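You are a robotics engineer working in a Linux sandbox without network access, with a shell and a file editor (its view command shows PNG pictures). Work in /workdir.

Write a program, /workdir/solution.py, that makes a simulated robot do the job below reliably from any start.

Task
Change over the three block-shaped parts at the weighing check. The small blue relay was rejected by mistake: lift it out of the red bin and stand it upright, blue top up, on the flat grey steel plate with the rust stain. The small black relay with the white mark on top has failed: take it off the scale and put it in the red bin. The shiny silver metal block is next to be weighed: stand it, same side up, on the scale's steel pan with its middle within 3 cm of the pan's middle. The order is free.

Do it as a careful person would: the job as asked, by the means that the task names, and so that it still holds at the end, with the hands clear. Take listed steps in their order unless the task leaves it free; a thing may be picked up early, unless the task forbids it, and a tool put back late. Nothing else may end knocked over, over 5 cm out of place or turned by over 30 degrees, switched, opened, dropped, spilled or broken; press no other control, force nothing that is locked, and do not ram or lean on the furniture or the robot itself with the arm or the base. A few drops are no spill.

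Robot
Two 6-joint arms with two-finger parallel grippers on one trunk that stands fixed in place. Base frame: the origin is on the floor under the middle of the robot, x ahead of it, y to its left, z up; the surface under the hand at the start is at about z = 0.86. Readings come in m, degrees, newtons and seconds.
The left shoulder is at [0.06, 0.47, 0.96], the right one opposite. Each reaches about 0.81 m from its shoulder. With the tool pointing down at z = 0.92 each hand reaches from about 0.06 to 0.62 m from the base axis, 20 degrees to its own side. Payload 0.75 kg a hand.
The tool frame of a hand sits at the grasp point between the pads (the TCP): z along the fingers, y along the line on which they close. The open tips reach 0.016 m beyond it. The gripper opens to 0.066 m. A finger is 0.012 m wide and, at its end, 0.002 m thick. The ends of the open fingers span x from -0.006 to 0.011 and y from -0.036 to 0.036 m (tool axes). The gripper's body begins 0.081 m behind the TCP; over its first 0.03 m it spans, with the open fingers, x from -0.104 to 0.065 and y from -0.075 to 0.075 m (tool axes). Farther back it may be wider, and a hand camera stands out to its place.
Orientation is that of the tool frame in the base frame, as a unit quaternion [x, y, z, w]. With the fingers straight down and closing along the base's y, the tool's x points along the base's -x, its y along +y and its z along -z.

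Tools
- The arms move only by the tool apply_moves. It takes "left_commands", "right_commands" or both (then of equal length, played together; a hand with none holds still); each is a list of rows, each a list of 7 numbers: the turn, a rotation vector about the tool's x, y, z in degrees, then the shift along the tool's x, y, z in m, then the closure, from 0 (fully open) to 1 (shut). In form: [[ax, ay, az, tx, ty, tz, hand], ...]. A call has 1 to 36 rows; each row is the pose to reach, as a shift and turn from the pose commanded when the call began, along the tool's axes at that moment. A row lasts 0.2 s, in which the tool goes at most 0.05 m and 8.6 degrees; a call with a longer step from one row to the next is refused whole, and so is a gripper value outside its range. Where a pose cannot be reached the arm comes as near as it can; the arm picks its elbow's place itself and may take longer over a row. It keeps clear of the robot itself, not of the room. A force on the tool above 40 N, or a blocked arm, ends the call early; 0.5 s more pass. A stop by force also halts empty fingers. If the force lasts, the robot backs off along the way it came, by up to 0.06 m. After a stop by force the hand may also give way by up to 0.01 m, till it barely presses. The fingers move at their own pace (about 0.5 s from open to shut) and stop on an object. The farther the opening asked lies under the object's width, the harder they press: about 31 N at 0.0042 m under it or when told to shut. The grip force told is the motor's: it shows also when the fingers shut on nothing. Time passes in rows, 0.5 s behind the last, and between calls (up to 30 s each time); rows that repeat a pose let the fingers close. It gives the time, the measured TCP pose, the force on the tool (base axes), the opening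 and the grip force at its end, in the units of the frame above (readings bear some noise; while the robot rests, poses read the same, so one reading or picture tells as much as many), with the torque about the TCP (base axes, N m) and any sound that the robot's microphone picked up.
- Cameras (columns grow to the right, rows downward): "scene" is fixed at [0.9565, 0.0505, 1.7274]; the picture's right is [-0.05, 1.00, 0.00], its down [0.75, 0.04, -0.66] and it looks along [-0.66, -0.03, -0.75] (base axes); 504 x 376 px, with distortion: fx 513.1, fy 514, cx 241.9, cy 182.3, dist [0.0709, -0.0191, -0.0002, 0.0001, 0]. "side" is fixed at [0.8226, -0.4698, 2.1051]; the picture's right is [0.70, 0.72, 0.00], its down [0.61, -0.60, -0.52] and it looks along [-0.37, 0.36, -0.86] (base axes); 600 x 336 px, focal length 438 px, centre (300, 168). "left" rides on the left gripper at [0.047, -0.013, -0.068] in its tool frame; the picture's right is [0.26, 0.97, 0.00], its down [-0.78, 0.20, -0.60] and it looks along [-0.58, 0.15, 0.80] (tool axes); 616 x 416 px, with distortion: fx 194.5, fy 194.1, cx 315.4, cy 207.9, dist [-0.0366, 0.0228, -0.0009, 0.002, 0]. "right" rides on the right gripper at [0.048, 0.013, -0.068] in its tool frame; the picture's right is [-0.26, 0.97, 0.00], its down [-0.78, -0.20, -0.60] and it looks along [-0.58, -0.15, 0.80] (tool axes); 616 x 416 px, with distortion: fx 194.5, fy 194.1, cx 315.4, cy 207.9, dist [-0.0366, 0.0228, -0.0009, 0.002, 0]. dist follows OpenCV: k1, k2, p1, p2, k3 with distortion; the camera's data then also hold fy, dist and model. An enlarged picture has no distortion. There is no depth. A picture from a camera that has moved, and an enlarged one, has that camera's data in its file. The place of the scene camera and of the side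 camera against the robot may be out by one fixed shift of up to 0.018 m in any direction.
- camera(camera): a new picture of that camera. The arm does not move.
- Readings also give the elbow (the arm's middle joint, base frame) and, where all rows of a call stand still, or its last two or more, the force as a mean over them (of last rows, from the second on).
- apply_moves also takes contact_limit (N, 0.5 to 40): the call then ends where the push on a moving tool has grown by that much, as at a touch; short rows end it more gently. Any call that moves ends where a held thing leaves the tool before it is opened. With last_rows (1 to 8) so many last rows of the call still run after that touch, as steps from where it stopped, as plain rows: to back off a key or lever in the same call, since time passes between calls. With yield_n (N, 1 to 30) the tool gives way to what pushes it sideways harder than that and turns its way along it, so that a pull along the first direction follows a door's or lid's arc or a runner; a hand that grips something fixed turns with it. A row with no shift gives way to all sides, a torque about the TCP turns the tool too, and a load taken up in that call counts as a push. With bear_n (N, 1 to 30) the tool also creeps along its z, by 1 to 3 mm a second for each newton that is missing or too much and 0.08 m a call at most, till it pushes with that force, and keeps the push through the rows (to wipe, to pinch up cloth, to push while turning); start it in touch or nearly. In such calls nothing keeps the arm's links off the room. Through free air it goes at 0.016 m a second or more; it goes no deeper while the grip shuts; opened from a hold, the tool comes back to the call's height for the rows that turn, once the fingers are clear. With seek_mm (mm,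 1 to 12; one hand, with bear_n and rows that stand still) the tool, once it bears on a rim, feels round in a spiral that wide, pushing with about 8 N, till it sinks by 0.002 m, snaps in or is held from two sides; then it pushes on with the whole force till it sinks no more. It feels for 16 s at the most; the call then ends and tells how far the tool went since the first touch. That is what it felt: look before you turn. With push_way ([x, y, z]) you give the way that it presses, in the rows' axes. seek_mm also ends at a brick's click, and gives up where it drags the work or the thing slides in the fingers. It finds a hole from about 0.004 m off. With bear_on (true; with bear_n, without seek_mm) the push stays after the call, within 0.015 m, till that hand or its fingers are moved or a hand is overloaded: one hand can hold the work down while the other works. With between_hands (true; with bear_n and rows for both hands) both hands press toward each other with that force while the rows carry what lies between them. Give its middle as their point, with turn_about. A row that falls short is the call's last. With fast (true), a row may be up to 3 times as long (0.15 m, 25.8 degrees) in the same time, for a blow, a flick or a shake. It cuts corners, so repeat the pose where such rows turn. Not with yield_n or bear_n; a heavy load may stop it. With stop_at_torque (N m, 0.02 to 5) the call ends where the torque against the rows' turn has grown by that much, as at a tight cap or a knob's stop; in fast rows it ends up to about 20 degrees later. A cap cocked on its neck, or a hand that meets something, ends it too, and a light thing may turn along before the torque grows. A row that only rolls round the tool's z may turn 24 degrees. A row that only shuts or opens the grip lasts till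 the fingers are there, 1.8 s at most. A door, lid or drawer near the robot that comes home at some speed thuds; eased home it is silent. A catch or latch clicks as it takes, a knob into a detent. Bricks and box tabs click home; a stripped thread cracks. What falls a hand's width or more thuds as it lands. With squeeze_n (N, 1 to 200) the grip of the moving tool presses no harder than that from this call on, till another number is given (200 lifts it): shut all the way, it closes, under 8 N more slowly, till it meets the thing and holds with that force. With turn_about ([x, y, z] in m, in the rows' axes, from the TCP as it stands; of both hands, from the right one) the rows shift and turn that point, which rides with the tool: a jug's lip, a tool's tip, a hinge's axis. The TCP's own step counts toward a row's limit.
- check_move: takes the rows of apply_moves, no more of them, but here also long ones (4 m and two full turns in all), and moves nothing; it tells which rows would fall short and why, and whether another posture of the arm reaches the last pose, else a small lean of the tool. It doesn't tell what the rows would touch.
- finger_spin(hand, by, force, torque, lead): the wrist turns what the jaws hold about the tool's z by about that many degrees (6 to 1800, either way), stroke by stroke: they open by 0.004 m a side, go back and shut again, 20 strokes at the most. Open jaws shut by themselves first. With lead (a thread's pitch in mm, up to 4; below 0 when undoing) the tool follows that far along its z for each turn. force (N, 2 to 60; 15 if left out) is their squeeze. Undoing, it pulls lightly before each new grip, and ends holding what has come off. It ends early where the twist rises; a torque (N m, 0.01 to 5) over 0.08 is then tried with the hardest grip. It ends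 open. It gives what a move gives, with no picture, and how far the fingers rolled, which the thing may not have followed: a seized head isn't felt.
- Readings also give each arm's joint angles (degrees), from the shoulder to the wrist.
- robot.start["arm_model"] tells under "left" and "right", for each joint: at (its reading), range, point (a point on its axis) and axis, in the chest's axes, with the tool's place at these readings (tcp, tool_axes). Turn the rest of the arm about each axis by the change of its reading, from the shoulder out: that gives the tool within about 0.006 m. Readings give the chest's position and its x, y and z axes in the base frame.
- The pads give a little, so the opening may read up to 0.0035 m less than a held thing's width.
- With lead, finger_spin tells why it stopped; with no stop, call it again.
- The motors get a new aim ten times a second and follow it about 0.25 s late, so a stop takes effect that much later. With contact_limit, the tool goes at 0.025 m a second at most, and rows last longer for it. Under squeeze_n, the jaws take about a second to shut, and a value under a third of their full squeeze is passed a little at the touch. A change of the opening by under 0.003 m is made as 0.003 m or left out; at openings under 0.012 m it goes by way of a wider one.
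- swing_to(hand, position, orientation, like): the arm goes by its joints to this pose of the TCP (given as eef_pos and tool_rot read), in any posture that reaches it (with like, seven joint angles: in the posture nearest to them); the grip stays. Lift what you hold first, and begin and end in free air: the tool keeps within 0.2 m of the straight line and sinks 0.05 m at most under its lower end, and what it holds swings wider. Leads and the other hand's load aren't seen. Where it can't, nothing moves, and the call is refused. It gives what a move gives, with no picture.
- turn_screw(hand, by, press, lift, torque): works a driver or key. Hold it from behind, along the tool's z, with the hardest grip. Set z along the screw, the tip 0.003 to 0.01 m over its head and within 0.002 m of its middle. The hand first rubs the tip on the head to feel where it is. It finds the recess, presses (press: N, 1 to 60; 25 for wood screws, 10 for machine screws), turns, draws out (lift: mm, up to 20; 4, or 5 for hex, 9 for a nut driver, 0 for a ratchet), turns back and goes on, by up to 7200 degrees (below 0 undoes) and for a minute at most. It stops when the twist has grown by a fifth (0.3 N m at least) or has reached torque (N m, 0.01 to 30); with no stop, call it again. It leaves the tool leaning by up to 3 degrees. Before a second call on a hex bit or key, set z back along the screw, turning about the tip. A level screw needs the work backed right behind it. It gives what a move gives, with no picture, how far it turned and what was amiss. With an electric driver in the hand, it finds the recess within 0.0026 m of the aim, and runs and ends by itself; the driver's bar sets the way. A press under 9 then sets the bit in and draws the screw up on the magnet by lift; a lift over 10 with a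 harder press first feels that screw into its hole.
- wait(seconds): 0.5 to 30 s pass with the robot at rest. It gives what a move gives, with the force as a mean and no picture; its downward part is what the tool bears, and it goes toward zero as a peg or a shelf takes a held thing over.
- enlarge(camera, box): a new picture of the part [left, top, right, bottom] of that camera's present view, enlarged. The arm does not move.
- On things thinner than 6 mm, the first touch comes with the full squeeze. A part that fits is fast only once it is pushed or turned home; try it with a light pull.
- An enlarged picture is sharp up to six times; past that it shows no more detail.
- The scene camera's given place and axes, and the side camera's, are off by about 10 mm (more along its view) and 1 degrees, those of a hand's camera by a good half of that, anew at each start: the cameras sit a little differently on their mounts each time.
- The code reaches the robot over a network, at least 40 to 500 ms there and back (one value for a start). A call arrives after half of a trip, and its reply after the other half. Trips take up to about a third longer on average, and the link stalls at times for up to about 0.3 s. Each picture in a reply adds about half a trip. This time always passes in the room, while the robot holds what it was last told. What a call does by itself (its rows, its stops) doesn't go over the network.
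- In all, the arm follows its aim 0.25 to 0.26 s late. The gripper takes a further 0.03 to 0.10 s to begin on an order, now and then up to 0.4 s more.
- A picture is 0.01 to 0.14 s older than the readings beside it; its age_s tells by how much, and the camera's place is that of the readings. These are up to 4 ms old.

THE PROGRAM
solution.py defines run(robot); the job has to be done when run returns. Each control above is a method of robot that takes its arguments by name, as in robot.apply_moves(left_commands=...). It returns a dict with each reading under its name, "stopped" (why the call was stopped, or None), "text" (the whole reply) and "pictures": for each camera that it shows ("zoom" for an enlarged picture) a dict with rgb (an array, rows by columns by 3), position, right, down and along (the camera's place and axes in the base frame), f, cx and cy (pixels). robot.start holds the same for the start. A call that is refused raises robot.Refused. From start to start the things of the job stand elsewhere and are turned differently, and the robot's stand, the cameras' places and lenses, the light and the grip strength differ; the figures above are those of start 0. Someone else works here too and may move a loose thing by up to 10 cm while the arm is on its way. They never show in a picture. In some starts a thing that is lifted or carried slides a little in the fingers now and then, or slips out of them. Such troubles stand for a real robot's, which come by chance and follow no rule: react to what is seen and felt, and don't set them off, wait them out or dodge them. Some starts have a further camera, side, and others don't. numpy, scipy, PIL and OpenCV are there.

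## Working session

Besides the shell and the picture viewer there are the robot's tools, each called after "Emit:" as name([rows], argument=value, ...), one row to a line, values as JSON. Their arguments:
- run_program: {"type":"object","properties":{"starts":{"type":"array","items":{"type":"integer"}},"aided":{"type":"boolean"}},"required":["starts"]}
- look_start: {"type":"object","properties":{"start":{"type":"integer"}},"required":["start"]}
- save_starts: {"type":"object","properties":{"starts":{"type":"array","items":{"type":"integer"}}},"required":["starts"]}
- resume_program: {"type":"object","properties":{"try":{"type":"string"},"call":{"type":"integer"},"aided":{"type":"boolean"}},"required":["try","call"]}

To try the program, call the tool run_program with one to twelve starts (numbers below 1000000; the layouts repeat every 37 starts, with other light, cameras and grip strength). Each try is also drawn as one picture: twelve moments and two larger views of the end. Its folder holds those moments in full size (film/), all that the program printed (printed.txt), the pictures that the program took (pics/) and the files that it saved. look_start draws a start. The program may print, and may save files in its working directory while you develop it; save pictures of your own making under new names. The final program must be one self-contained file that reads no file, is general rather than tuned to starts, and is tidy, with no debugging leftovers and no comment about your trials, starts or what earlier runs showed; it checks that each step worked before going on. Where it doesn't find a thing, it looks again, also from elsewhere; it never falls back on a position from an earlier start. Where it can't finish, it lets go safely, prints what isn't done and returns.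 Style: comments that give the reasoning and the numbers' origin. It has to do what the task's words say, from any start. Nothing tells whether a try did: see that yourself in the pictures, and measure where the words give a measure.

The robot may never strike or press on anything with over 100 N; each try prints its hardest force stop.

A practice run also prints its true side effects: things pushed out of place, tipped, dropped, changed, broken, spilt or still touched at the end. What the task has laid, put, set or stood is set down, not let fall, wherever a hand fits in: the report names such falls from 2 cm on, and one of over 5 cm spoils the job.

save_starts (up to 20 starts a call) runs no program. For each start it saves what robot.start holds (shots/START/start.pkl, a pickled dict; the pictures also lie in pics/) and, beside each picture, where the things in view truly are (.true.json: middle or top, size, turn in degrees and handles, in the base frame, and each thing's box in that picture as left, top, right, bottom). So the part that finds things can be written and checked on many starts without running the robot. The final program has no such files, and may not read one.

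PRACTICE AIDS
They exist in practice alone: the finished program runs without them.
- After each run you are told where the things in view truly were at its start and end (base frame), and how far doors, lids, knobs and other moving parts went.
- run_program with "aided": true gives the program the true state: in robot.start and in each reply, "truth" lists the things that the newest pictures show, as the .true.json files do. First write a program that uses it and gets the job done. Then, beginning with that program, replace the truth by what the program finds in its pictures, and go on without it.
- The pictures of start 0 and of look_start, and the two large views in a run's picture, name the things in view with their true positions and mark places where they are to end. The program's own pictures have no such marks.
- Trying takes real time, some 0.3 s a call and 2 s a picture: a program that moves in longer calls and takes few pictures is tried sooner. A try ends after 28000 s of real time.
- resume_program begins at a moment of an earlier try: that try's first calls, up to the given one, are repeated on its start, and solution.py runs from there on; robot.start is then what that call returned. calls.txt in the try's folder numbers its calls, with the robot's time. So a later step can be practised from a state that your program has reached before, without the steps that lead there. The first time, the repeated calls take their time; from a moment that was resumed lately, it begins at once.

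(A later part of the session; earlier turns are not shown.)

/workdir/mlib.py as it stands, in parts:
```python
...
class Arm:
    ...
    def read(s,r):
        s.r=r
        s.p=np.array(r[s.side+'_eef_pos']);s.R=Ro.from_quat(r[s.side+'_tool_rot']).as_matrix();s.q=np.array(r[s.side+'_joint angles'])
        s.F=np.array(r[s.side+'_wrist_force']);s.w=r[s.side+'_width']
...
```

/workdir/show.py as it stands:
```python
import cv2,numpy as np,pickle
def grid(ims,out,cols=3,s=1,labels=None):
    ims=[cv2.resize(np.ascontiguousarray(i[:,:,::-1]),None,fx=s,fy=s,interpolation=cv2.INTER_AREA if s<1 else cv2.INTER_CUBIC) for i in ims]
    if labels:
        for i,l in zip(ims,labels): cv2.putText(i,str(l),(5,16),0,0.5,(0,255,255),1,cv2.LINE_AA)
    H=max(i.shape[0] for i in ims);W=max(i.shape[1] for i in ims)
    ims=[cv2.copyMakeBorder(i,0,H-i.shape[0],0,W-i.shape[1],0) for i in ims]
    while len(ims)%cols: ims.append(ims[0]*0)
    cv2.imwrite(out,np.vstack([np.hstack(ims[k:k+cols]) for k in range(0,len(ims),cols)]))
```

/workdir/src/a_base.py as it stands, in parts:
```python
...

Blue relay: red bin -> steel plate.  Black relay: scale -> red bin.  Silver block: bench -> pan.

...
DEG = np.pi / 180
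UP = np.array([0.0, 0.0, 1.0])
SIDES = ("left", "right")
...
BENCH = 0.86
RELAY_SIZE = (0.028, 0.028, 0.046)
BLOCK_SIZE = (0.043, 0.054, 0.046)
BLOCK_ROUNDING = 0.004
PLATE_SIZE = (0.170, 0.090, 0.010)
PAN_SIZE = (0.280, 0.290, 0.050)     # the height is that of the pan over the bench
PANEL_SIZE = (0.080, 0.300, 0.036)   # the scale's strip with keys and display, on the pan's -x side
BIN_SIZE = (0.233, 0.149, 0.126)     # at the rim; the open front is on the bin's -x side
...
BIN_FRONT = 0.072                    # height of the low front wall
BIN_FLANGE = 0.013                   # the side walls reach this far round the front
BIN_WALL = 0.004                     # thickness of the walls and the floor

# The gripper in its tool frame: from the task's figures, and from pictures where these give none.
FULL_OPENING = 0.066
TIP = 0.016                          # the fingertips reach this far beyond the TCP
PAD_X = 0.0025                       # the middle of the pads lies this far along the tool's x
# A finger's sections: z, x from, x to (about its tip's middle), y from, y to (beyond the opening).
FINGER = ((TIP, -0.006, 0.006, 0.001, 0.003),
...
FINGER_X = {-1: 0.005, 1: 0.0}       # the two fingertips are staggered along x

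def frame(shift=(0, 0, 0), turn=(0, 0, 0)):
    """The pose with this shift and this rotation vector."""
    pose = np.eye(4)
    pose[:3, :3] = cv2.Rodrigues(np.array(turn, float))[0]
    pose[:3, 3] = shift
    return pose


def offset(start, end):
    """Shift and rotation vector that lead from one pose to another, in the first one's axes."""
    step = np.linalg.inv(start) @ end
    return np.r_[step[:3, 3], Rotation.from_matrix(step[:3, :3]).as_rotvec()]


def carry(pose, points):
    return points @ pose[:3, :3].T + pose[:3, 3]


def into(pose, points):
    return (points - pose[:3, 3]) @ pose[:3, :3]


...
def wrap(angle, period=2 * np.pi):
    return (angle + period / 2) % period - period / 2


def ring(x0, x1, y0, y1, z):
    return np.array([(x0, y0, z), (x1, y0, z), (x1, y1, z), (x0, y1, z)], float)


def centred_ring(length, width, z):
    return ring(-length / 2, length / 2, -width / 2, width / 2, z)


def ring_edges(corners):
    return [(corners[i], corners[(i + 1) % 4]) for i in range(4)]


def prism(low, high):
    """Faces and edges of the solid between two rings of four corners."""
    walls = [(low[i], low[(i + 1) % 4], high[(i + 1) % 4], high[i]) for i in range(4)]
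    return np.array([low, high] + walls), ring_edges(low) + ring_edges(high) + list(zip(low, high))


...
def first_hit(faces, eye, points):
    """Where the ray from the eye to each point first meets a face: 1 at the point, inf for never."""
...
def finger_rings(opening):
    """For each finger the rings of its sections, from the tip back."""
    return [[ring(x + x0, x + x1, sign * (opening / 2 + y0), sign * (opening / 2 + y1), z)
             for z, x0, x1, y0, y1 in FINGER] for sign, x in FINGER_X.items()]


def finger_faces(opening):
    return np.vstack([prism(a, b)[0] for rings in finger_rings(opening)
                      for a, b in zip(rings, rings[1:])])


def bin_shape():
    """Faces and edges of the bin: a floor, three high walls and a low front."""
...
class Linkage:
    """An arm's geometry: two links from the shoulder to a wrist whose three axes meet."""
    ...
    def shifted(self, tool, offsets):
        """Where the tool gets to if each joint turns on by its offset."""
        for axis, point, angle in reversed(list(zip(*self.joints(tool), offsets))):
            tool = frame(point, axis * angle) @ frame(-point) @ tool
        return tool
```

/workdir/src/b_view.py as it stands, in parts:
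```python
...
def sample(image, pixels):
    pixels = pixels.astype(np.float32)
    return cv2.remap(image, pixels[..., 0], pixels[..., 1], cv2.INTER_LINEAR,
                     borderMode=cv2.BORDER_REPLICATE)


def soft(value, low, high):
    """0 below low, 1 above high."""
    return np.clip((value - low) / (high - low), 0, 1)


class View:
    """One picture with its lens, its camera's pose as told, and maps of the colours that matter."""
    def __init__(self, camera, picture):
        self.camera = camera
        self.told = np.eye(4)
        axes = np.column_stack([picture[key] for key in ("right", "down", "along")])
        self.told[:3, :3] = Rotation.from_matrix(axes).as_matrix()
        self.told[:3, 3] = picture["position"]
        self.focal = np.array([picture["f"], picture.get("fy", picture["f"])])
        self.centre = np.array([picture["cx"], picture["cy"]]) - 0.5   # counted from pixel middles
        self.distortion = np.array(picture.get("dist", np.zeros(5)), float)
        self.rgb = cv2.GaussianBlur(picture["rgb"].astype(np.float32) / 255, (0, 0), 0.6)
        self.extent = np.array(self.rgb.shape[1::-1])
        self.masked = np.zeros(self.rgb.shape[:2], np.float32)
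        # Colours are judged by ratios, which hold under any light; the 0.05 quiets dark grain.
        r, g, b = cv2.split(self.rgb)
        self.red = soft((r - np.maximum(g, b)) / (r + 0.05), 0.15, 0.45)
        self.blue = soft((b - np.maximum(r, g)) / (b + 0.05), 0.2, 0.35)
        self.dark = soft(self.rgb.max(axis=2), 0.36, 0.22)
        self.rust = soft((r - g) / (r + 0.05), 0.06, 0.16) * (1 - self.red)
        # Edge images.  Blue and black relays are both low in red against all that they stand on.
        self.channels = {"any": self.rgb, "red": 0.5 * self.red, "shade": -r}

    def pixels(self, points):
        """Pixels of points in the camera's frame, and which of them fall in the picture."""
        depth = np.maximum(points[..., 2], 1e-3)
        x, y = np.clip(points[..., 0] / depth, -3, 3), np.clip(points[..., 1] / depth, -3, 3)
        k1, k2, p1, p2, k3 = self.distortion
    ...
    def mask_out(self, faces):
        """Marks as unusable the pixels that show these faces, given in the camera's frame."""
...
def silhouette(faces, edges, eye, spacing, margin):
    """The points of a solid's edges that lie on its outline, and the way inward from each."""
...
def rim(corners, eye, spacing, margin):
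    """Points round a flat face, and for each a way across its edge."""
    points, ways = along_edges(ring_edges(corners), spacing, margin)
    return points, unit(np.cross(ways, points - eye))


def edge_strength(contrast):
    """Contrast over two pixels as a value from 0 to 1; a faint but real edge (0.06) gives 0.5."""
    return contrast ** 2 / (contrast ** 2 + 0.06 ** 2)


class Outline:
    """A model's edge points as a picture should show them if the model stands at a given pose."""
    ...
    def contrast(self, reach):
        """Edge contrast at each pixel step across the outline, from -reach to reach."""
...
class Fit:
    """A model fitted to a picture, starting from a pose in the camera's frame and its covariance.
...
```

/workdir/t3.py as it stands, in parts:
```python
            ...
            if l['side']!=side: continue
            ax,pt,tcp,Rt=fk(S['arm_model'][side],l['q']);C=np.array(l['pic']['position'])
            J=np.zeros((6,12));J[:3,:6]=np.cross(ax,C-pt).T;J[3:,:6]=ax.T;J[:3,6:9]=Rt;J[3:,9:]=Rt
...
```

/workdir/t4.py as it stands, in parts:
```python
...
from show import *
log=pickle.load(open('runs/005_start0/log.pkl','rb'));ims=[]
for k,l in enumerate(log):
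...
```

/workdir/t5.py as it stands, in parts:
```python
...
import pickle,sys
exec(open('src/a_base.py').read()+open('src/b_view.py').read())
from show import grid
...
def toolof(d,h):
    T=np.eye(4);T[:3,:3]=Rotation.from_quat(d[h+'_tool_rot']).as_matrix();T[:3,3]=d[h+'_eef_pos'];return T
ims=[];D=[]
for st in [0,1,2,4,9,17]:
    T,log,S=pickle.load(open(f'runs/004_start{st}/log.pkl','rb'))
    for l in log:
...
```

View /workdir/v/a.png

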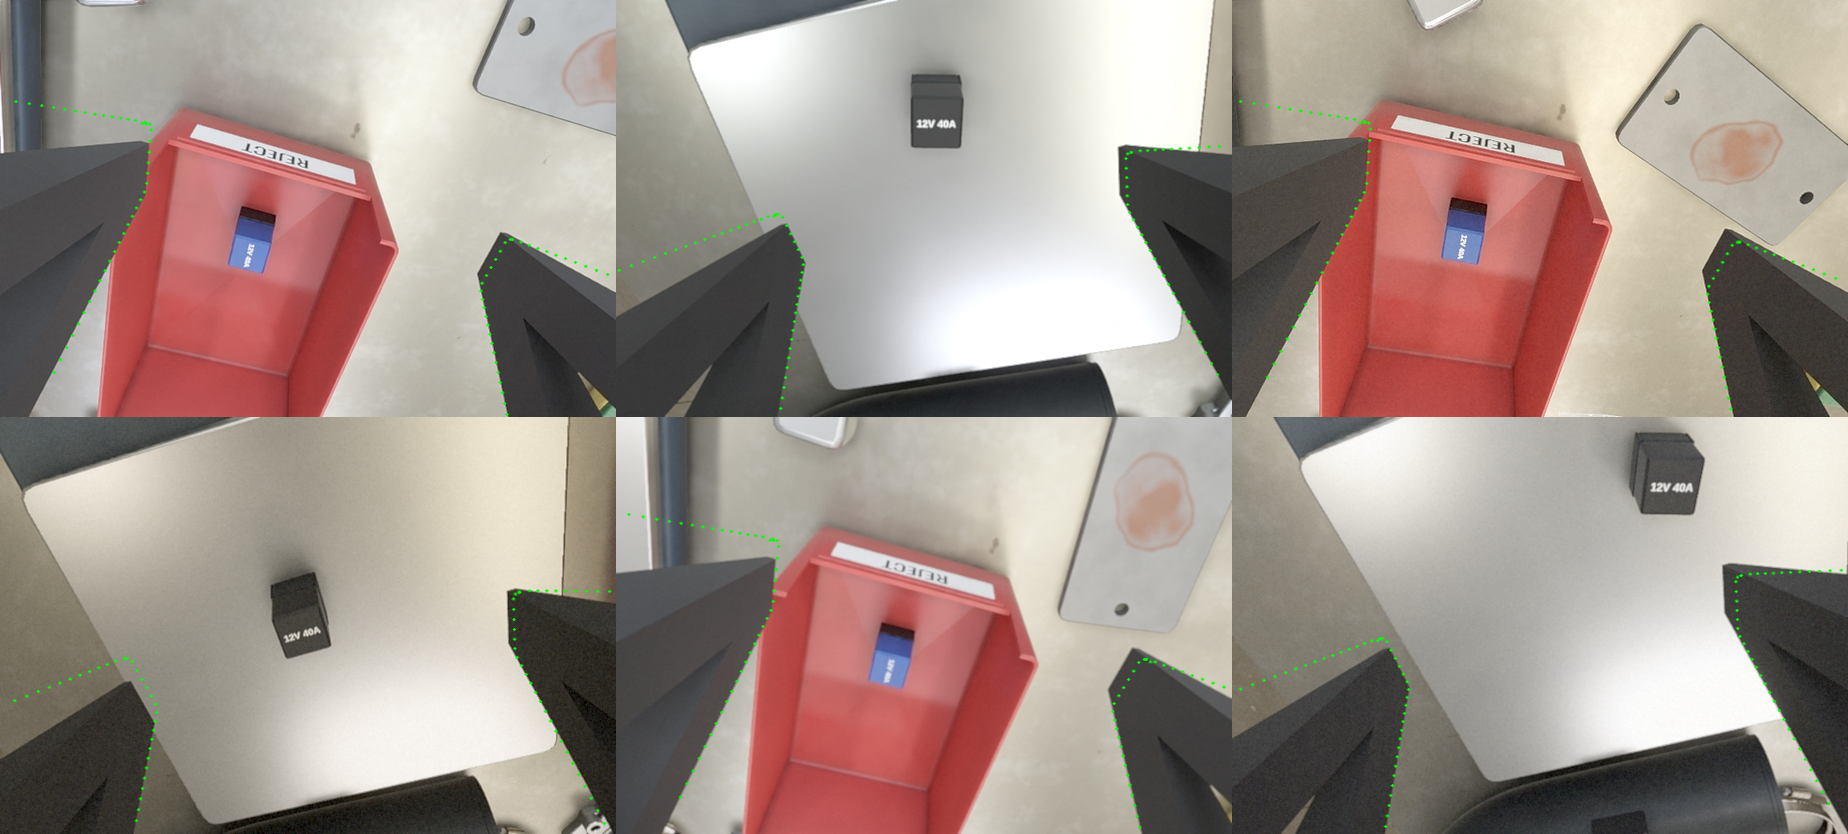

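```bash
cd /workdir; cat > t6.py <<'E'
import pickle,sys
exec(open('src/a_base.py').read()+open('src/b_view.py').read())
from show import grid
np.set_printoptions(precision=4,suppress=True,linewidth=200)
class Tips:
    channel='shade'
    def __init__(s,w,p): s.w=w;s.p=p
    def raw(s):
        p=s.p;out=[]
        for sign,dx in ((-1,p[8]),(1,-p[8])):
            a=ring(dx+p[0],dx+p[1],sign*(s.w/2+p[2]),sign*(s.w/2+p[3]),TIP);b=ring(dx+p[4],dx+p[5],sign*(s.w/2+p[6]),sign*(s.w/2+p[7]),-0.02)
            f,e=prism(a,b);out.append((f,e[:4]+e[8:]))
        return out
    def outline(s,eye):
        r=[silhouette(f,e,eye,0.002,0.001) for f,e in s.raw()]
        return np.vstack([a[0] for a in r]),np.vstack([a[1] for a in r])
def toolof(d,h):
    T=np.eye(4);T[:3,:3]=Rotation.from_quat(d[h+'_tool_rot']).as_matrix();T[:3,3]=d[h+'_eef_pos'];return T
D=[]
for st in [0,1,2,4,9,17]:
    T,log,S=pickle.load(open(f'runs/004_start{st}/log.pkl','rb'))
    for l in log:
        if 'dist' in l['pic']: continue
        h=l['side'];D.append((View(h,l['pic']),np.linalg.inv(View(h,S['pictures'][h]).told)@toolof(S,h),l['w'],(st,h),l['pic']['rgb']))
for l in pickle.load(open('runs/005_start0/log.pkl','rb'))[1:3]: D.append((View('left',l['hand']),D[0][1],l['w'],(0,'left'),l['hand']['rgb']))
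for st in range(20):
    S=pickle.load(open(f'shots/{st}/start.pkl','rb'))
    for h in SIDES:
        v=View(h,S['pictures'][h]);D.append((v,np.linalg.inv(v.told)@toolof(S,h),0.066,(st,h),S['pictures'][h]['rgb']))
p=np.array([-0.005,0.007,0.0,0.002,-0.0175,0.0195,0.003,0.0165,0.0])
keys=sorted({d[3] for d in D});NS=9
for rnd in range(4):
    poses={}
    for v,M,w,k,_ in D:
        if k not in poses: poses[k]=Fit(v,Tips(w,p),M,np.diag([0.005]*3+[0.003]*3)**2,[]).pose
    for it in range(4):
        n=NS+6*len(keys);A=np.zeros((n,n));b=np.zeros(n);e=[]
        for v,M,w,k,_ in D:
            P=poses[k];o=Outline(v,Tips(w,p),P,[]);c=o.contrast(5);s=np.arange(-5,6);pk=c**4+1e-20;g=pk@s/pk.sum(1);W=edge_strength(c.max(1))/(1+(g/1.5)**2)
            J=np.zeros((o.count,n))
            def allpts(pp):
                return np.vstack([np.vstack([np.linspace(a,b_,40) for a,b_ in ed]) for f,ed in Tips(w,pp).raw()])
            U=v.pixels(carry(P,allpts(p)))[0];idx=np.linalg.norm(U[None]-o.pixels[:,None],axis=2).argmin(1)
            for j in range(NS): J[:,j]=((v.pixels(carry(P,allpts(p+1e-5*np.eye(NS)[j])))[0]-U)[idx]*o.normal).sum(1)/1e-5
            i=NS+6*keys.index(k);J[:,i:i+6]=o.jacobian
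            A+=J.T@(J*W[:,None]);b+=J.T@(W*g);e.append(np.sqrt((W*g*g).sum()/W.sum()))
        for k in keys:
            M=[d[1] for d in D if d[3]==k][0];i=NS+6*keys.index(k)
            # prior is on the camera's own shift and turn
            Ad=np.eye(6);c=into(M,np.zeros(3));Ad[:3,3:]=-np.cross(c,np.eye(3)).T
            Pi=Ad.T@np.diag(1/np.array([0.004]*3+[0.008]*3)**2)@Ad;A[i:i+6,i:i+6]+=Pi;b[i:i+6]+=Pi@offset(poses[k],M)
        A[:NS,:NS]+=np.eye(NS)*1e4
        x=np.linalg.solve(A,b);p=p+x[:NS]
        for j,k in enumerate(keys): poses[k]=poses[k]@frame(x[NS+6*j:NS+6*j+3],x[NS+6*j+3:NS+6*j+6])
    print(p*1000,np.mean(e),np.max(e))
O=np.array([offset([d[1] for d in D if d[3]==k][0],poses[k]) for k in keys]);O[:,:3]*=1000;O[:,3:]/=DEG
print(O[::2].mean(0),O[1::2].mean(0),O.std(0),np.abs(O).max(0))
ims=[]
for v,M,w,k,im in D:
    o=Outline(v,Tips(w,p),poses[k],[]);im=(255*(im/255)**0.6).astype('uint8')
    for u in o.pixels: cv2.circle(im,tuple(np.round(u*16).astype(int)),14,(0,255,0),-1,cv2.LINE_AA,4)
    ims.append(im)
grid([ims[k] for k in (0,1,13)],'v/a.png',3)
E
python3 t6.py
```

```text
[ -3.6889   7.49     0.3806   0.0624 -14.7839  14.6037   3.0336  16.6212   0.1231] 0.48689713316707023 1.1344734683106292
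[ -2.9099   7.7563   0.0767   0.0277 -14.3395  15.0202   2.9473  15.9134   0.0801] 0.3058156993895445 1.157622134195745
[ -2.8297   7.7996   0.0649   0.0157 -14.3067  15.046    2.9482  15.9619   0.0875] 0.28759021575918886 0.7619606461039754
[ -2.8306   7.798    0.0646   0.0163 -14.3083  15.0455   2.9485  15.9593   0.0875] 0.2876152741799185 0.7621681783129363
[-1.7035 -0.516   0.7699 -0.0227  0.0114  0.0829] [ 1.6699  0.1581 -1.624   0.0475 -0.0621 -0.1801] [4.5131 3.0627 5.5699 0.242  0.2537 0.3211] [14.5818  7.1097 13.1432  0.5472  0.6535  0.7002]
```

View /workdir/v/a.png

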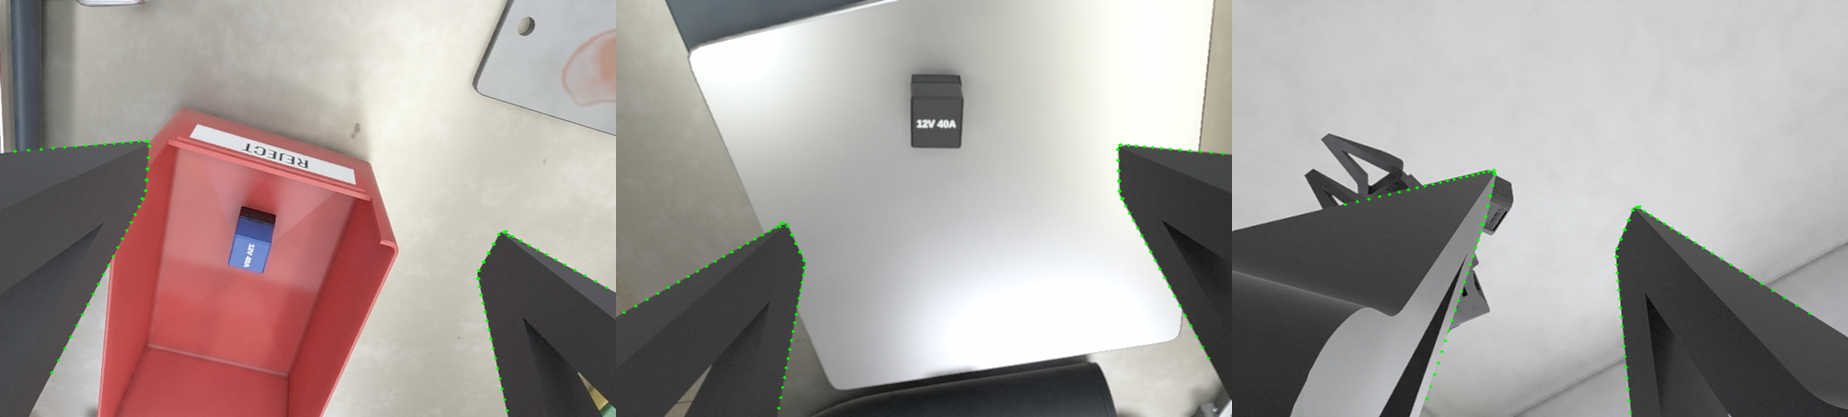

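```bash
cd /workdir; python3 - <<'E'
s=open('src/a_base.py').read()
a=s.index("# A finger's sections");b=s.index("def frame(")
s=s[:a]+'''# A finger's sections from the tip back: z, x from, x to, and y from, y to beyond the opening.
FINGER = ((TIP, -0.0028, 0.0078, 0.0, 0.0003),
          (-0.020, -0.0143, 0.015, 0.003, 0.016),
          (-0.040, -0.022, 0.023, 0.005, 0.027),
          (-0.056, -0.028, 0.032, 0.007, 0.029),
          (-0.081, -0.021, 0.022, 0.008, 0.029))


'''+s[b:]
s=s.replace('''    return [[ring(x + x0, x + x1, sign * (opening / 2 + y0), sign * (opening / 2 + y1), z)
             for z, x0, x1, y0, y1 in FINGER] for sign, x in FINGER_X.items()]''','''    return [[ring(x0, x1, sign * (opening / 2 + y0), sign * (opening / 2 + y1), z)
             for z, x0, x1, y0, y1 in FINGER] for sign in (-1, 1)]''')
open('src/a_base.py','w').write(s)
s=open('src/b_view.py').read()
s=s.replace('''        # Colours are judged by ratios, which hold under any light; the 0.05 quiets dark grain.
        r, g, b = cv2.split(self.rgb)
        self.red = soft((r - np.maximum(g, b)) / (r + 0.05), 0.15, 0.45)
        self.blue = soft((b - np.maximum(r, g)) / (b + 0.05), 0.2, 0.35)
        self.dark = soft(self.rgb.max(axis=2), 0.36, 0.22)
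        self.rust = soft((r - g) / (r + 0.05), 0.06, 0.16) * (1 - self.red)
        # Edge images.  Blue and black relays are both low in red against all that they stand on.
        self.channels = {"any": self.rgb, "red": 0.5 * self.red, "shade": -r}
''','''        # Colours are judged by ratios, which hold under any light; the 0.05 quiets dark grain.
        r, g, b = cv2.split(self.rgb)
        red = soft((r - np.maximum(g, b)) / (r + 0.05), 0.15, 0.45)
        blue = soft((b - np.maximum(r, g)) / (b + 0.05), 0.2, 0.35)
        dark = soft(self.rgb.max(axis=2), 0.40, 0.26) * (1 - red)
        rust = soft((r - g) / (r + 0.05), 0.06, 0.16) * (1 - red)
        grain = cv2.morphologyEx(cv2.GaussianBlur(g, (0, 0), 0.8), cv2.MORPH_GRADIENT, np.ones((3, 3)))
        metal = (1 - red) * (1 - blue) * (1 - rust) * soft(r, 0.2, 0.3) * soft(grain, 0.16, 0.06)
        self.colours = {"red": red, "blue": blue, "black": dark * (1 - blue), "rust": rust,
                        "metal": metal, "slate": soft((b - r) / (b + 0.05), 0.08, 0.2)}
        # Edge images.  Relays and fingers are all low in red against whatever is behind them.
        self.channels = {"any": self.rgb, "red": 0.5 * red, "shade": -r}
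''')
open('src/b_view.py','w').write(s)
E
cat > src/c_world.py <<'E'


# ------------------------------------------------------------------------------------ things

def patch(x0, x1, y0, y1, z):
    """Sample points spread over a level rectangle."""
    return np.array([(x, y, z) for x in np.linspace(x0, x1, 4) for y in np.linspace(y0, y1, 4)])


def solid(x0, x1, y0, y1, z0, z1):
    """A box for clearance tests: middle and half sizes."""
    low, high = np.array([x0, y0, z0]), np.array([x1, y1, z1])
    return (low + high) / 2, (high - low) / 2


class Fingertips:
    """The last 36 mm of both fingers; their outline tells where the hand camera is mounted."""
    channel = "shade"

    def __init__(self, opening):
        self.solids = [prism(rings[0], rings[1]) for rings in finger_rings(opening)]

    def outline(self, eye):
        parts = [silhouette(faces, edges[:4] + edges[8:], eye, 0.002, 0.001)
                 for faces, edges in self.solids]
        return np.vstack([p for p, _ in parts]), np.vstack([n for _, n in parts])


class Shape:
    """A thing in one attitude, with its origin in the middle of its underside.

    patches lists colours and where they must show; period is the turn after which it looks the
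    same; cell is the step of a search for it; enough is the score that counts as seen.
    """
    channel = "any"
    upright = True

    def __init__(self, size, period, cell, enough, patches):
        self.size, self.period, self.cell, self.enough = np.array(size), period, cell, enough
        self.patches = patches
        length, width, height = size
        self.top = centred_ring(length, width, height)
        self.faces, self.edges = prism(centred_ring(length, width, 0), self.top)
        self.solids = [solid(-length / 2, length / 2, -width / 2, width / 2, 0, height)]

    def outline(self, eye):
        return rim(self.top, eye, self.size[0] / 15, 0.012)


class Bin(Shape):
    channel = "red"

    def __init__(self):
        x, y, z = BIN_SIZE[0] / 2, BIN_SIZE[1] / 2, BIN_SIZE[2]
        super().__init__(BIN_SIZE, 2 * np.pi, 0.005, 0.45,
                         [("red", patch(-0.3 * x, 0.9 * x, -0.85 * y, 0.85 * y, z))])
        self.faces, self.edges = bin_shape()
        wall = BIN_WALL
        self.solids = [solid(-x, x, -y, -y + wall, 0, z), solid(-x, x, y - wall, y, 0, z),
                       solid(x - 3 * wall, x, -y, y, 0, z),      # with its stacking ledge
                       solid(-x, -x + 2 * wall, -y, y, 0, BIN_FRONT),
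                       solid(-x, -x + wall, -y, -y + BIN_FLANGE, 0, z),
                       solid(-x, -x + wall, y - BIN_FLANGE, y, 0, z)]

    def outline(self, eye):
        return silhouette(self.faces, self.edges, eye, 0.01, 0.01)


class Scale(Shape):
    """The scale, with its origin under the middle of the pan."""

    def __init__(self):
        x, y, z = PAN_SIZE[0] / 2, PAN_SIZE[1] / 2, PAN_SIZE[2]
        depth, width, height = PANEL_SIZE
        super().__init__(PAN_SIZE, 2 * np.pi, 0.005, 0.35,
                         [("metal", patch(-0.8 * x, 0.8 * x, -0.8 * y, 0.8 * y, z)),
                          ("slate", patch(-x - 0.06, -x - 0.03, -0.9 * y, 0.9 * y, height))])
        self.solids.append(solid(-x - depth, x + 0.005, -width / 2, width / 2, 0, height))


class Plate(Shape):
    def __init__(self):
        z = PLATE_SIZE[2]
        super().__init__(PLATE_SIZE, np.pi, 0.003, 0.35,
                         [("rust", patch(-0.012, 0.012, -0.01, 0.01, z)),
                          ("metal", np.vstack([patch(0.04, 0.055, -0.032, 0.032, z),
                                               patch(-0.055, -0.04, -0.032, 0.032, z)]))])


class Relay(Shape):
    """A coloured cover on a black skirt a third of the height; when lying, its top faces +x."""
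    channel = "shade"

    def __init__(self, colour, upright):
        side, _, height = RELAY_SIZE
        if upright:
            super().__init__(RELAY_SIZE, np.pi / 2, 0.0015, 0.45,
                             [(colour, patch(-0.011, 0.011, -0.011, 0.011, height))])
        else:
            super().__init__((height, side, side), 2 * np.pi, 0.0015, 0.45,
                             [(colour, patch(-0.002, 0.02, -0.011, 0.011, side)),
                              ("black", patch(-0.02, -0.013, -0.011, 0.011, side))])
        self.upright = upright

    def outline(self, eye):
        return silhouette(self.faces, self.edges, eye, 0.003, 0.003)


class Block(Shape):
    """A mirror-like box with rounded edges: its outline and the border of its flat top show."""

    def __init__(self, size):
        x, y, z = size[0] / 2 - BLOCK_ROUNDING, size[1] / 2 - BLOCK_ROUNDING, size[2]
        super().__init__(size, np.pi, 0.0015, 0.45,
                         [("metal", patch(-0.65 * x, 0.65 * x, -0.65 * y, 0.65 * y, z))])
        self.upright = size == BLOCK_SIZE
        self.flat = ring(-x, x, -y, y, z)
        self.core = prism(ring(-x, x, -y, y, BLOCK_ROUNDING), ring(-x, x, -y, y, z - BLOCK_ROUNDING))

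    def outline(self, eye):
        points, inward = silhouette(*self.core, eye, 0.003, 0.002)
        border, across = rim(self.flat, eye, 0.005, 0.003)
        return np.vstack([points - BLOCK_ROUNDING * inward, border]), np.vstack([inward, across])


class Thing:
    """Something on the bench.  Its x, y and turn are in the filter; base is its underside's z."""

    def __init__(self, name, *shapes):
        self.name, self.shapes, self.shape = name, shapes, shapes[0]
        self.base, self.known = BENCH, False


def top_face_candidates(view, camera, shape, base, middle, radius, cover, allowed):
    """The likeliest places (x, y, turn) for a shape within a square about the middle.

    The picture is laid flat on the plane of the shape's top.  There the top is a rectangle of
    known size, and each place and turn is scored by the edges and colours that it would cover.
    """
    cell = shape.cell
    inner = int(radius / cell) + 1
    border = int(0.85 * max(shape.size[:2]) / cell) + 2
    steps = np.arange(-inner - border, inner + border + 1) * cell
    grid = np.stack(np.meshgrid(middle[0] + steps, middle[1] + steps, [base + shape.size[2]]), -1)[:, :, 0]
    pixels, usable = view.pixels(into(camera, grid))
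    usable &= sample(view.masked, pixels) == 0
    coarse = grid[::4, ::4]
    clear = first_hit(cover, np.zeros(3), into(camera, coarse.reshape(-1, 3))) > 0.97
    clear = clear.reshape(coarse.shape[:2]).repeat(4, 0).repeat(4, 1)
    usable &= clear[:len(steps), :len(steps)]
    core = np.s_[border:-border, border:-border]
    wanted = usable[core] & allowed(grid[core])
    if not wanted.any():
        return []
    # Only the rectangle that holds wanted places is worked through.
    left, up, columns, rows = cv2.boundingRect(wanted.astype(np.uint8))
    crop = np.s_[up:up + rows + 2 * border, left:left + columns + 2 * border]
    grid, pixels, usable = grid[crop], pixels[crop], usable[crop]
    wanted = wanted[up:up + rows, left:left + columns]
    flat = sample(view.channels[shape.channel], pixels).reshape(*usable.shape, -1)
    dy, dx = np.gradient(flat, axis=(0, 1))
    xx, xy, yy = (4 * (a * b).mean(axis=2) for a, b in ((dx, dx), (dx, dy), (dy, dy)))
    # What cannot be seen counts a little, so that a partly hidden thing is still found.
    colours = [np.where(usable, sample(view.colours[name], pixels), 0.4) for name, _ in shape.patches]

    def mean_at(image, points, turn):
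        cells = np.rint(carry(frame(turn=turn * UP), points) / cell).astype(int) + border
        return sum(image[j:j + rows, i:i + columns] for i, j, _ in cells) / len(cells)

    best, best_turn = np.zeros((rows, columns)), np.zeros((rows, columns))
    turn_step = 3 * cell / max(shape.size[:2])       # moves a corner by about two cells
    for turn in np.linspace(0, shape.period, int(shape.period / turn_step), endpoint=False):
        c, s = np.cos(turn), np.sin(turn)
        first = np.sqrt(np.abs(c * c * xx + 2 * c * s * xy + s * s * yy))
        second = np.sqrt(np.abs(xx + yy - first ** 2))
        facing = [edge_strength(np.maximum(a - 0.7 * b, 0)) for a, b in ((second, first), (first, second))]
        facing = [np.where(usable, cv2.dilate(e.astype(np.float32), np.ones((3, 3))), 0.3) for e in facing]
        sides = [mean_at(facing[k % 2], np.linspace(0.88 * a + 0.12 * b, 0.12 * a + 0.88 * b, 7), turn)
                 for k, (a, b) in enumerate(ring_edges(shape.top))]
        score = np.mean([np.sqrt(side + 0.05) for side in sides], axis=0) ** 2
        for image, (_, points) in zip(colours, shape.patches):
            score = score * mean_at(image, points, turn)
        best_turn[score > best] = turn
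        best = np.maximum(best, score)
    best *= wanted
    found = []
    for _ in range(3):
        j, i = np.unravel_index(best.argmax(), best.shape)
        if best[j, i] > max(0.08, 0.5 * found[0][0] if found else 0):
            found.append((best[j, i], *grid[j + border, i + border, :2], best_turn[j, i]))
        cv2.circle(best, (int(i), int(j)), int(0.4 * min(shape.size[:2]) / cell), 0, -1)
    return [np.array(place) for _, *place in found]


class Sighting:
    """A shape fitted to a view at a place (x, y, turn) on a base, and how well it agrees."""

    def __init__(self, view, shape, base, place, fit, cover):
        self.view, self.shape, self.base, self.place, self.fit = view, shape, base, place, fit
        self.colour = 1.0
        for name, points in shape.patches:
            points = carry(fit.pose, points)
            pixels, usable = view.pixels(points)
            usable &= sample(view.masked, pixels[None])[0] == 0
            usable &= first_hit(cover, np.zeros(3), points) > 0.97
            if usable.mean() > 0.25:
                self.colour = min(self.colour, sample(view.colours[name], pixels[None])[0][usable].mean())
        # Print, glare and shadows may spoil up to 40 % of a patch; half an outline is plenty.
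        self.score = fit.match * soft(self.colour, 0.15, 0.6) * soft(fit.share, 0.1, 0.5) ** 0.5
        self.good = self.score > shape.enough


class World:
    """A Kalman filter over the robot's errors and the things' places."""

    # How far a loose thing may be from where a search or an earlier look put it: x, y, turn.
    LOOSE = np.array([0.006, 0.006, 8 * DEG])

    def __init__(self, start):
        self.bin, self.scale = Thing("red bin", Bin()), Thing("scale", Scale())
        self.plate = Thing("steel plate", Plate())
        self.blue = Thing("blue relay", Relay("blue", True), Relay("blue", False))
        self.black = Thing("black relay", Relay("black", True), Relay("black", False))
        a, b, c = BLOCK_SIZE
        self.block = Thing("silver block", Block(BLOCK_SIZE), Block((c, b, a)), Block((a, c, b)))
        self.parts = (self.blue, self.black, self.block)
        self.things = (self.bin, self.scale, self.plate) + self.parts
        self.links, self.mounts = {}, {}
        # Starting doubts, after the task's figures: tool off by 2 to 6 degrees, mostly in the
        # wrist; hand cameras by 6 mm and 0.6 degrees; fixed ones by 10 + 18 mm and 1 degree.
        doubts = {thing: self.LOOSE for thing in self.things}
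        for side in SIDES:
            self.links[side] = Linkage(start["arm_model"][side], np.array(start["chest position"]))
            self.mounts[side] = np.linalg.inv(tool_reading(start, side)) @ View(side, start["pictures"][side]).told
            doubts[side, "joints"] = np.array([1, 1, 1.2, 2.5, 2.5, 2.5]) * DEG
            doubts[side] = [0.006] * 3 + [0.5 * DEG] * 3
        self.fixed_cameras = [name for name in start["pictures"] if name not in SIDES]
        for name in self.fixed_cameras:
            doubts[name] = [0.015, 0.015, 0.022] + [1.2 * DEG] * 3
        ends = np.cumsum([len(doubt) for doubt in doubts.values()])
        self.slots = {key: np.arange(end - len(doubts[key]), end) for key, end in zip(doubts, ends)}
        self.state = np.zeros(ends[-1])
        self.covariance = np.diag(np.concatenate(list(doubts.values())) ** 2)

    # Poses that follow from the state.

    def true_tool(self, side, reading, state=None):
        state = self.state if state is None else state
        return self.links[side].shifted(reading, state[self.slots[side, "joints"]])

    def reading_for(self, side, tool):
        """What the arm reads when its tool truly has this pose."""
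        reading = tool
        for _ in range(3):
            reading = reading @ np.linalg.inv(self.true_tool(side, reading)) @ tool
        return reading

    def camera_pose(self, view, state=None):
        state = self.state if state is None else state
        pose, error = view.told, state[self.slots[view.camera]]
        if view.camera in SIDES:
            mount = self.mounts[view.camera]
            pose = self.true_tool(view.camera, pose @ np.linalg.inv(mount), state) @ mount
        return pose @ frame(error[:3], error[3:])

    def place(self, thing):
        return self.state[self.slots[thing]]

    def pose(self, thing):
        return standing(self.place(thing), thing.base)

    def within(self, thing, points, margin):
        """Which points lie over the thing, at least the margin inside its border."""
        return (np.abs(into(self.pose(thing), points)[..., :2]) < thing.shape.size[:2] / 2 - margin).all(-1)

    def supports(self):
        """Each surface that a part can stand on, with its height."""
        raised = ((self.scale, PAN_SIZE[2]), (self.bin, BIN_WALL), (self.plate, PLATE_SIZE[2]))
        return [(thing, BENCH + height) for thing, height in raised if thing.known]

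    def ground(self, points):
        """The height of the surface under each point."""
        height = np.full(points.shape[:-1], BENCH)
        for thing, top in self.supports():
            height = np.where(self.within(thing, points, 0), top, height)
        return height

    # The filter.

    def put(self, thing, shape, base, place):
        """Starts a thing afresh at a place, unrelated to all that was known of it."""
        slot = self.slots[thing]
        thing.shape, thing.base, thing.known = shape, base, True
        self.state[slot] = place
        self.covariance[slot, :] = self.covariance[:, slot] = 0
        self.covariance[slot, slot] = (self.LOOSE * 10) ** 2

    def arm_moved(self, side, distance):
        """The offsets change with posture and load: about 0.3 degrees over 0.2 m."""
        slot = self.slots[side, "joints"]
        self.covariance[slot, slot] += (np.array([0.15, 0.2, 0.2, 0.3, 0.3, 0.3]) * DEG) ** 2 * distance / 0.2

    def _slope(self, relative, state, keys):
        """A pose that depends on the state, and its derivative."""
        pose, slope = relative(state), np.zeros((6, len(state)))
        for index in np.concatenate([self.slots[key] for key in keys]):
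            slope[:, index] = offset(pose, relative(state + 1e-6 * (np.arange(len(state)) == index))) / 1e-6
        return pose, slope

    def _camera_keys(self, view):
        return [view.camera] + [(view.camera, "joints")] * (view.camera in SIDES)

    def _update(self, relative, keys, fit):
        """Takes in a fitted pose, relinearising since the first errors are several degrees."""
        state = self.state
        for _ in range(3):
            pose, slope = self._slope(relative, state, keys)
            shared = self.covariance @ slope.T
            gain = shared @ np.linalg.solve(np.eye(6) + fit.information @ slope @ shared, fit.information)
            state = self.state + gain @ (slope @ (state - self.state) - offset(fit.pose, pose))
        self.state = state
        self.covariance = self.covariance - gain @ shared.T
        self.covariance = (self.covariance + self.covariance.T) / 2

    # Looking.

    def hand_view(self, side, picture, opening):
        """A hand camera's view with the fingers masked out."""
        view = View(side, picture)
        view.mask_out(carry(self._tool_in_camera(side, self.state), finger_faces(opening)))
        return view

    def _tool_in_camera(self, side, state):
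        error = state[self.slots[side]]
        return np.linalg.inv(self.mounts[side] @ frame(error[:3], error[3:]))

    def find_mount(self, side, picture, opening):
        """Fits the fingertips; tells whether they were seen well enough to count."""
        def relative(state):
            return self._tool_in_camera(side, state)

        pose, slope = self._slope(relative, self.state, [side])
        fit = Fit(View(side, picture), Fingertips(opening), pose, slope @ self.covariance @ slope.T, [])
        if fit.match > 0.6:
            self._update(relative, [side], fit)
        return fit.match > 0.6

    def _cover(self, camera, thing):
        """Faces of the bin and the scale that may hide the thing, in the camera's frame."""
        return [into(camera, carry(self.pose(other), face)) for other in (self.bin, self.scale)
                if other.known and other is not thing for face in other.shape.faces]

    def _sight(self, view, thing, shape, base, place, doubt):
        """Fits a shape near a place.  Without a doubt, the place is the filter's and as sure."""
        def relative(state):
            return np.linalg.inv(self.camera_pose(view, state)) @ standing(state[slot], base)

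        slot, state = self.slots[thing], self.state.copy()
        state[slot] = place
        keys = self._camera_keys(view) + [thing] * (doubt is None)
        pose, slope = self._slope(relative, state, keys)
        spread = slope @ self.covariance @ slope.T + np.diag([0.001] * 3 + [0.2 * DEG] * 3) ** 2
        if doubt is not None:
            # The search has absorbed the camera's error along the bench; tilt and height remain.
            level = np.array([0, 0, 1, 1, 1, 0])
            spread = spread * np.outer(level, level) + np.diag(np.insert(doubt, 2, [0, 0, 0])) ** 2
        cover = self._cover(self.camera_pose(view), thing)
        return Sighting(view, shape, base, place, Fit(view, shape, pose, spread, cover), cover)

    def check(self, view, thing):
        """The thing as it shows at its known place."""
        doubt = None if thing in (self.bin, self.scale) else self.LOOSE
        return self._sight(view, thing, thing.shape, thing.base, self.place(thing), doubt)

    def search(self, view, thing, middle, radius, shapes):
        """The thing's best sighting within the radius, in any of these attitudes, or None."""
        camera, sightings = self.camera_pose(view), []
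        cover = self._cover(camera, thing)
        bases = [BENCH] + [top for _, top in self.supports()] * (thing in self.parts)
        for shape, base in itertools.product(shapes, bases):
            def allowed(points):
                if thing not in self.parts:
                    return on_bench(points)
                free = on_bench(points) & (self.ground(points) == base)
                for other in self.parts:
                    if other.known and other is not thing:
                        free &= ~self.within(other, points, 0)
                return free

            doubt = np.array([4 * shape.cell, 4 * shape.cell, 8 * DEG])
            for place in top_face_candidates(view, camera, shape, base, middle, radius, cover, allowed):
                sightings.append(self._sight(view, thing, shape, base, place, doubt))
        return max(sightings, key=lambda sighting: sighting.score, default=None)

    def accept(self, thing, sighting, afresh):
        def relative(state):
            return np.linalg.inv(self.camera_pose(view, state)) @ standing(state[self.slots[thing]], thing.base)

        view = sighting.view
        if afresh:
            self.put(thing, sighting.shape, sighting.base, sighting.place)
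        self._update(relative, self._camera_keys(view) + [thing], sighting.fit)


def standing(place, base):
    return frame((place[0], place[1], base), place[2] * UP)


def on_bench(points):
    """The part of the bench that the arms serve: in front of the robot and between its shoulders."""
    return (points[..., 0] > 0.18) & (points[..., 0] < 0.68) & (np.abs(points[..., 1]) < 0.58)


def tool_reading(reply, side):
    tool = frame(reply[side + "_eef_pos"])
    tool[:3, :3] = Rotation.from_quat(reply[side + "_tool_rot"]).as_matrix()
    return tool
E
cat > dev.py <<'E'
import glob,pickle,json,time,sys
exec(''.join(open(f).read() for f in sorted(glob.glob('/workdir/src/*.py'))))
from show import grid
np.set_printoptions(precision=3,suppress=True,linewidth=200)
def truth(things):
    T={}
    for t in things:
        n={'red reject bin':'bin','parts scale pan':'scale','bare steel backing plate':'plate','billet alloy block':'block'}.get(t['name'])
        if t['name']=='skirted relay': n='blue' if t['centre'][2]<0.9 else 'black'
        if n: T[n]=np.r_[t.get('centre',t.get('top'))[:2],(0 if n in('bin','scale') else t['yaw'])*DEG]
    return T
def overlay(im,s,col=(0,255,0)):
    o=Outline(s.view,s.shape,s.fit.pose,[]) if s.fit.share>0.05 else None
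    if o:
        for u in o.pixels: cv2.circle(im,tuple(np.round(u*16).astype(int)),9,col,-1,cv2.LINE_AA,4)
E
cat > t7.py <<'E'
from dev import *
ims=[]
for st in range(20):
    S=pickle.load(open(f'shots/{st}/start.pkl','rb'))
    T=truth(sum([json.load(open(f'shots/{st}/pics/000_{c}.true.json'))['things'] for c in S['pictures']],[]))
    for cam in ('scene','side'):
        W=World(S);v=View(cam,S['pictures'][cam]);t0=time.time();out=[];im=S['pictures'][cam]['rgb'].copy()
        for n in ('bin','scale','plate','blue','black','block'):
            th=getattr(W,n);s=W.search(v,th,(0.43,0),0.58,th.shapes[:1])
            if s is None: out.append(f'{n} none');continue
            overlay(im,s,(0,255,0) if s.good else (255,0,255))
            if s.good: W.accept(th,s,True)
            p=W.place(th) if s.good else s.place;e=p-T[n]
            out.append('%s %.2f%s %3.0f/%3.0f'%(n[:5],s.score,' ' if s.good else '!',np.hypot(*e[:2])*1000,wrap(e[2],th.shape.period)/DEG))
        print(st,cam[:2],' | '.join(out),'%.1fs'%(time.time()-t0));ims.append(im)
pickle.dump(ims,open('v/ims.pkl','wb'))
E
python3 t7.py
```

```text
0 sc bin 0.74   41/-179 | scale 0.88    3/  1 | plate 0.90    6/  0 | blue 0.84    3/ -2 | black 0.79    2/ 13 | block 0.57    1/ -7 3.9s
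0 si bin 0.75   30/180 | scale 0.41   20/  1 | plate 0.79   27/  1 | blue 0.69   25/  4 | black 0.35! 295/ 23 | block 0.60   19/  0 3.9s
1 sc bin 0.80   63/-180 | scale 0.88   14/ -0 | plate 0.73   16/  0 | blue 0.85   15/ -1 | black 0.83   15/  6 | block 0.59   17/ -6 3.8s
1 si bin 0.76    8/179 | scale 0.61  290/ 89 | plate 0.33! 263/-49 | blue 0.34!  11/  0 | black 0.96   19/  2 | block 0.64    7/ -4 3.1s
2 sc bin 0.65   23/179 | scale 0.94   25/ -0 | plate 0.77   26/  0 | blue 0.82   27/-13 | black 0.83   25/ -4 | block 0.61   28/ -1 4.1s
2 si bin 0.68   18/180 | scale 0.95   16/  0 | plate 0.68   19/  3 | blue 0.72   19/ -3 | black 0.55   24/  6 | block 0.62   17/ -7 4.0s
3 sc bin 0.75   24/  0 | scale 0.87   13/ -0 | plate 0.70   10/  0 | blue 0.79   13/  6 | black 0.87   14/ -1 | block 0.40! 410/ 76 4.0s
3 si bin 0.81   15/  0 | scale 0.95   18/  0 | plate 0.29! 406/-40 | blue 0.68   20/ 10 | black 0.55   33/ 14 | block 0.68   19/ -3 3.1s
4 sc bin 0.75   13/180 | scale 0.95    6/  1 | plate 0.28! 117/-13 | blue 0.56  117/ -1 | black 0.63   20/-11 | block 0.73    8/  1 3.2s
4 si bin 0.88    4/  0 | scale 0.91    1/  0 | plate 0.84    2/  0 | blue 0.82    5/ -6 | black 0.76    3/ -7 | block 0.58    4/ -5 4.5s
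5 sc bin 0.67   12/180 | scale 0.94   17/  0 | plate 0.52   11/ -2 | blue 0.78   16/ -3 | black 0.75   17/-12 | block 0.58   14/  4 4.2s
5 si bin 0.82   21/ -0 | scale 0.77   22/  0 | plate 0.51   20/ -1 | blue 0.51   21/  0 | black 0.45   32/ 31 | block 0.56  131/-68 3.7s
6 sc bin 0.85    3/  0 | scale 0.70    4/ -0 | plate 0.72    6/ -0 | blue 0.82    6/  0 | black 0.79    5/  6 | block 0.58    5/  2 3.9s
6 si bin 0.70   11/ -1 | scale 0.90    5/ -0 | plate 0.79    6/ -0 | blue 0.72    6/ -8 | black 0.71    6/-15 | block 0.51    5/-13 3.9s
7 sc bin 0.81    8/  1 | scale 0.55    8/  0 | plate 0.58   10/ -1 | blue 0.46    9/-16 | black 0.42! 351/-37 | block 0.48    9/-10 3.8s
7 si bin 0.73   15/180 | scale 0.69   13/  0 | plate 0.69   14/  0 | blue 0.80   12/ -3 | black 0.86   38/ -4 | block 0.70   13/ -6 3.9s
8 sc bin 0.54   36/179 | scale 0.88   22/ -1 | plate 0.78   16/  0 | blue 0.75   18/  7 | black 0.77   21/  5 | block 0.71   15/ -6 4.0s
8 si bin 0.78    9/179 | scale 0.51    3/ -0 | plate 0.26! 361/ 58 | blue 0.58  118/ -2 | black 0.53   18/ 16 | block 0.58    6/  2 3.2s
9 sc bin 0.65    4/-179 | scale 0.86    8/  0 | plate 0.84   11/  0 | blue 0.85    6/ -7 | black 0.81    7/-10 | block 0.61    7/ -2 3.8s
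9 si bin 0.44!  71/-178 | scale 0.79   16/  0 | plate 0.35  415/ 85 | blue 0.48   11/ 10 | black 0.49   36/ 41 | block 0.48  334/ 80 2.9s
10 sc bin 0.78   63/-180 | scale 0.91   14/ -0 | plate 0.71   16/  0 | blue 0.80   15/  5 | black 0.84   14/ -5 | block 0.47   16/  0 3.7s
10 si bin 0.82    9/ -1 | scale 0.90   10/ -0 | plate 0.30!   3/ -5 | blue 0.70   12/  4 | black 0.40! 279/-33 | block 0.69   12/ -3 3.0s
11 sc bin 0.69   17/180 | scale 0.91    9/  0 | plate 0.40   23/ -2 | blue 0.69   13/ 10 | black 0.54    8/  7 | block 0.53  445/ 46 3.9s
11 si bin 0.64    6/  0 | scale 0.86   10/  0 | plate 0.63    7/ -1 | blue 0.69   18/-25 | black 0.68   24/  7 | block 0.62    6/ -4 3.9s
12 sc bin 0.64    3/179 | scale 0.90   14/ -0 | plate 0.85   13/ -1 | blue 0.75   14/ -7 | black 0.86   55/ -1 | block 0.56   14/ -5 3.9s
12 si bin 0.83   11/ -1 | scale 0.77   13/ -0 | plate 0.68   18/ -0 | blue 0.74  188/ -4 | black 0.74   13/ -3 | block 0.58  503/-76 4.0s
13 sc bin 0.83   62/-180 | scale 0.88   21/  0 | plate 0.76   23/  0 | blue 0.77   21/  4 | black 0.78   22/  7 | block 0.50   22/ -6 3.9s
13 si bin 0.78   11/180 | scale 0.72   10/  0 | plate 0.59   11/ -0 | blue 0.62    9/ -2 | black 0.68   15/  5 | block 0.58    9/ -7 3.8s
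14 sc bin 0.72    3/180 | scale 0.94    6/  0 | plate 0.08!   2/ -1 | blue 0.81    5/ 12 | black 0.46   13/ 29 | block 0.58    7/ -9 3.1s
14 si bin 0.65   15/-180 | scale 0.43   41/  1 | plate 0.68   18/  0 | blue 0.70   11/ -1 | black 0.57   13/-20 | block 0.60   11/ -3 4.1s
15 sc bin 0.74   42/180 | scale 0.92    9/  0 | plate 0.72   10/  1 | blue 0.80   10/  4 | black 0.73   11/  6 | block 0.62    8/  1 4.1s
15 si bin 0.80   17/  0 | scale 0.27!  25/  0 | plate 0.71   19/  2 | blue 0.57   26/  0 | black 0.48    7/ 15 | block 0.53   18/ -4 3.1s
16 sc bin 0.75   23/180 | scale 0.22! 351/164 | plate 0.61   27/  2 | blue 0.78   21/ 19 | black 0.78   57/  2 | block 0.56   20/ -4 3.2s
16 si bin 0.68   31/-180 | scale 0.51  544/-179 | plate 0.27! 217/ 87 | blue 0.80    9/  6 | black 0.60    7/  0 | block 0.54   10/ -1 3.6s
17 sc bin 0.55   37/-180 | scale 0.91   24/ -0 | plate 0.86   22/ -0 | blue 0.81   23/  5 | black 0.82   22/ -8 | block 0.42! 160/-14 4.2s
17 si bin 0.80    9/  0 | scale 0.64    4/ -0 | plate 0.17!   8/ -1 | blue 0.16!   7/  0 | black 0.59    5/-24 | block 0.68    7/  3 3.0s
18 sc bin 0.62   14/180 | scale 0.91    7/ -0 | plate 0.75    9/ -0 | blue 0.72    9/-24 | black 0.77    9/  3 | block 0.62    7/ -8 4.0s
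18 si bin 0.71   66/-180 | scale 0.19! 630/-86 | plate 0.75   31/ -1 | blue 0.76   22/ -5 | black 0.83   34/ -2 | block 0.38! 243/-51 3.0s
19 sc bin 0.72    3/180 | scale 0.94   10/  0 | plate 0.65    7/  1 | blue 0.86    8/ -4 | black 0.75   11/ -6 | block 0.69   11/ -7 3.9s
19 si bin 0.84   16/  0 | scale 0.76   12/ -0 | plate 0.55   14/  2 | blue 0.72   15/ -5 | black 0.66  344/-15 | block 0.57  102/ 86 4.1s
```

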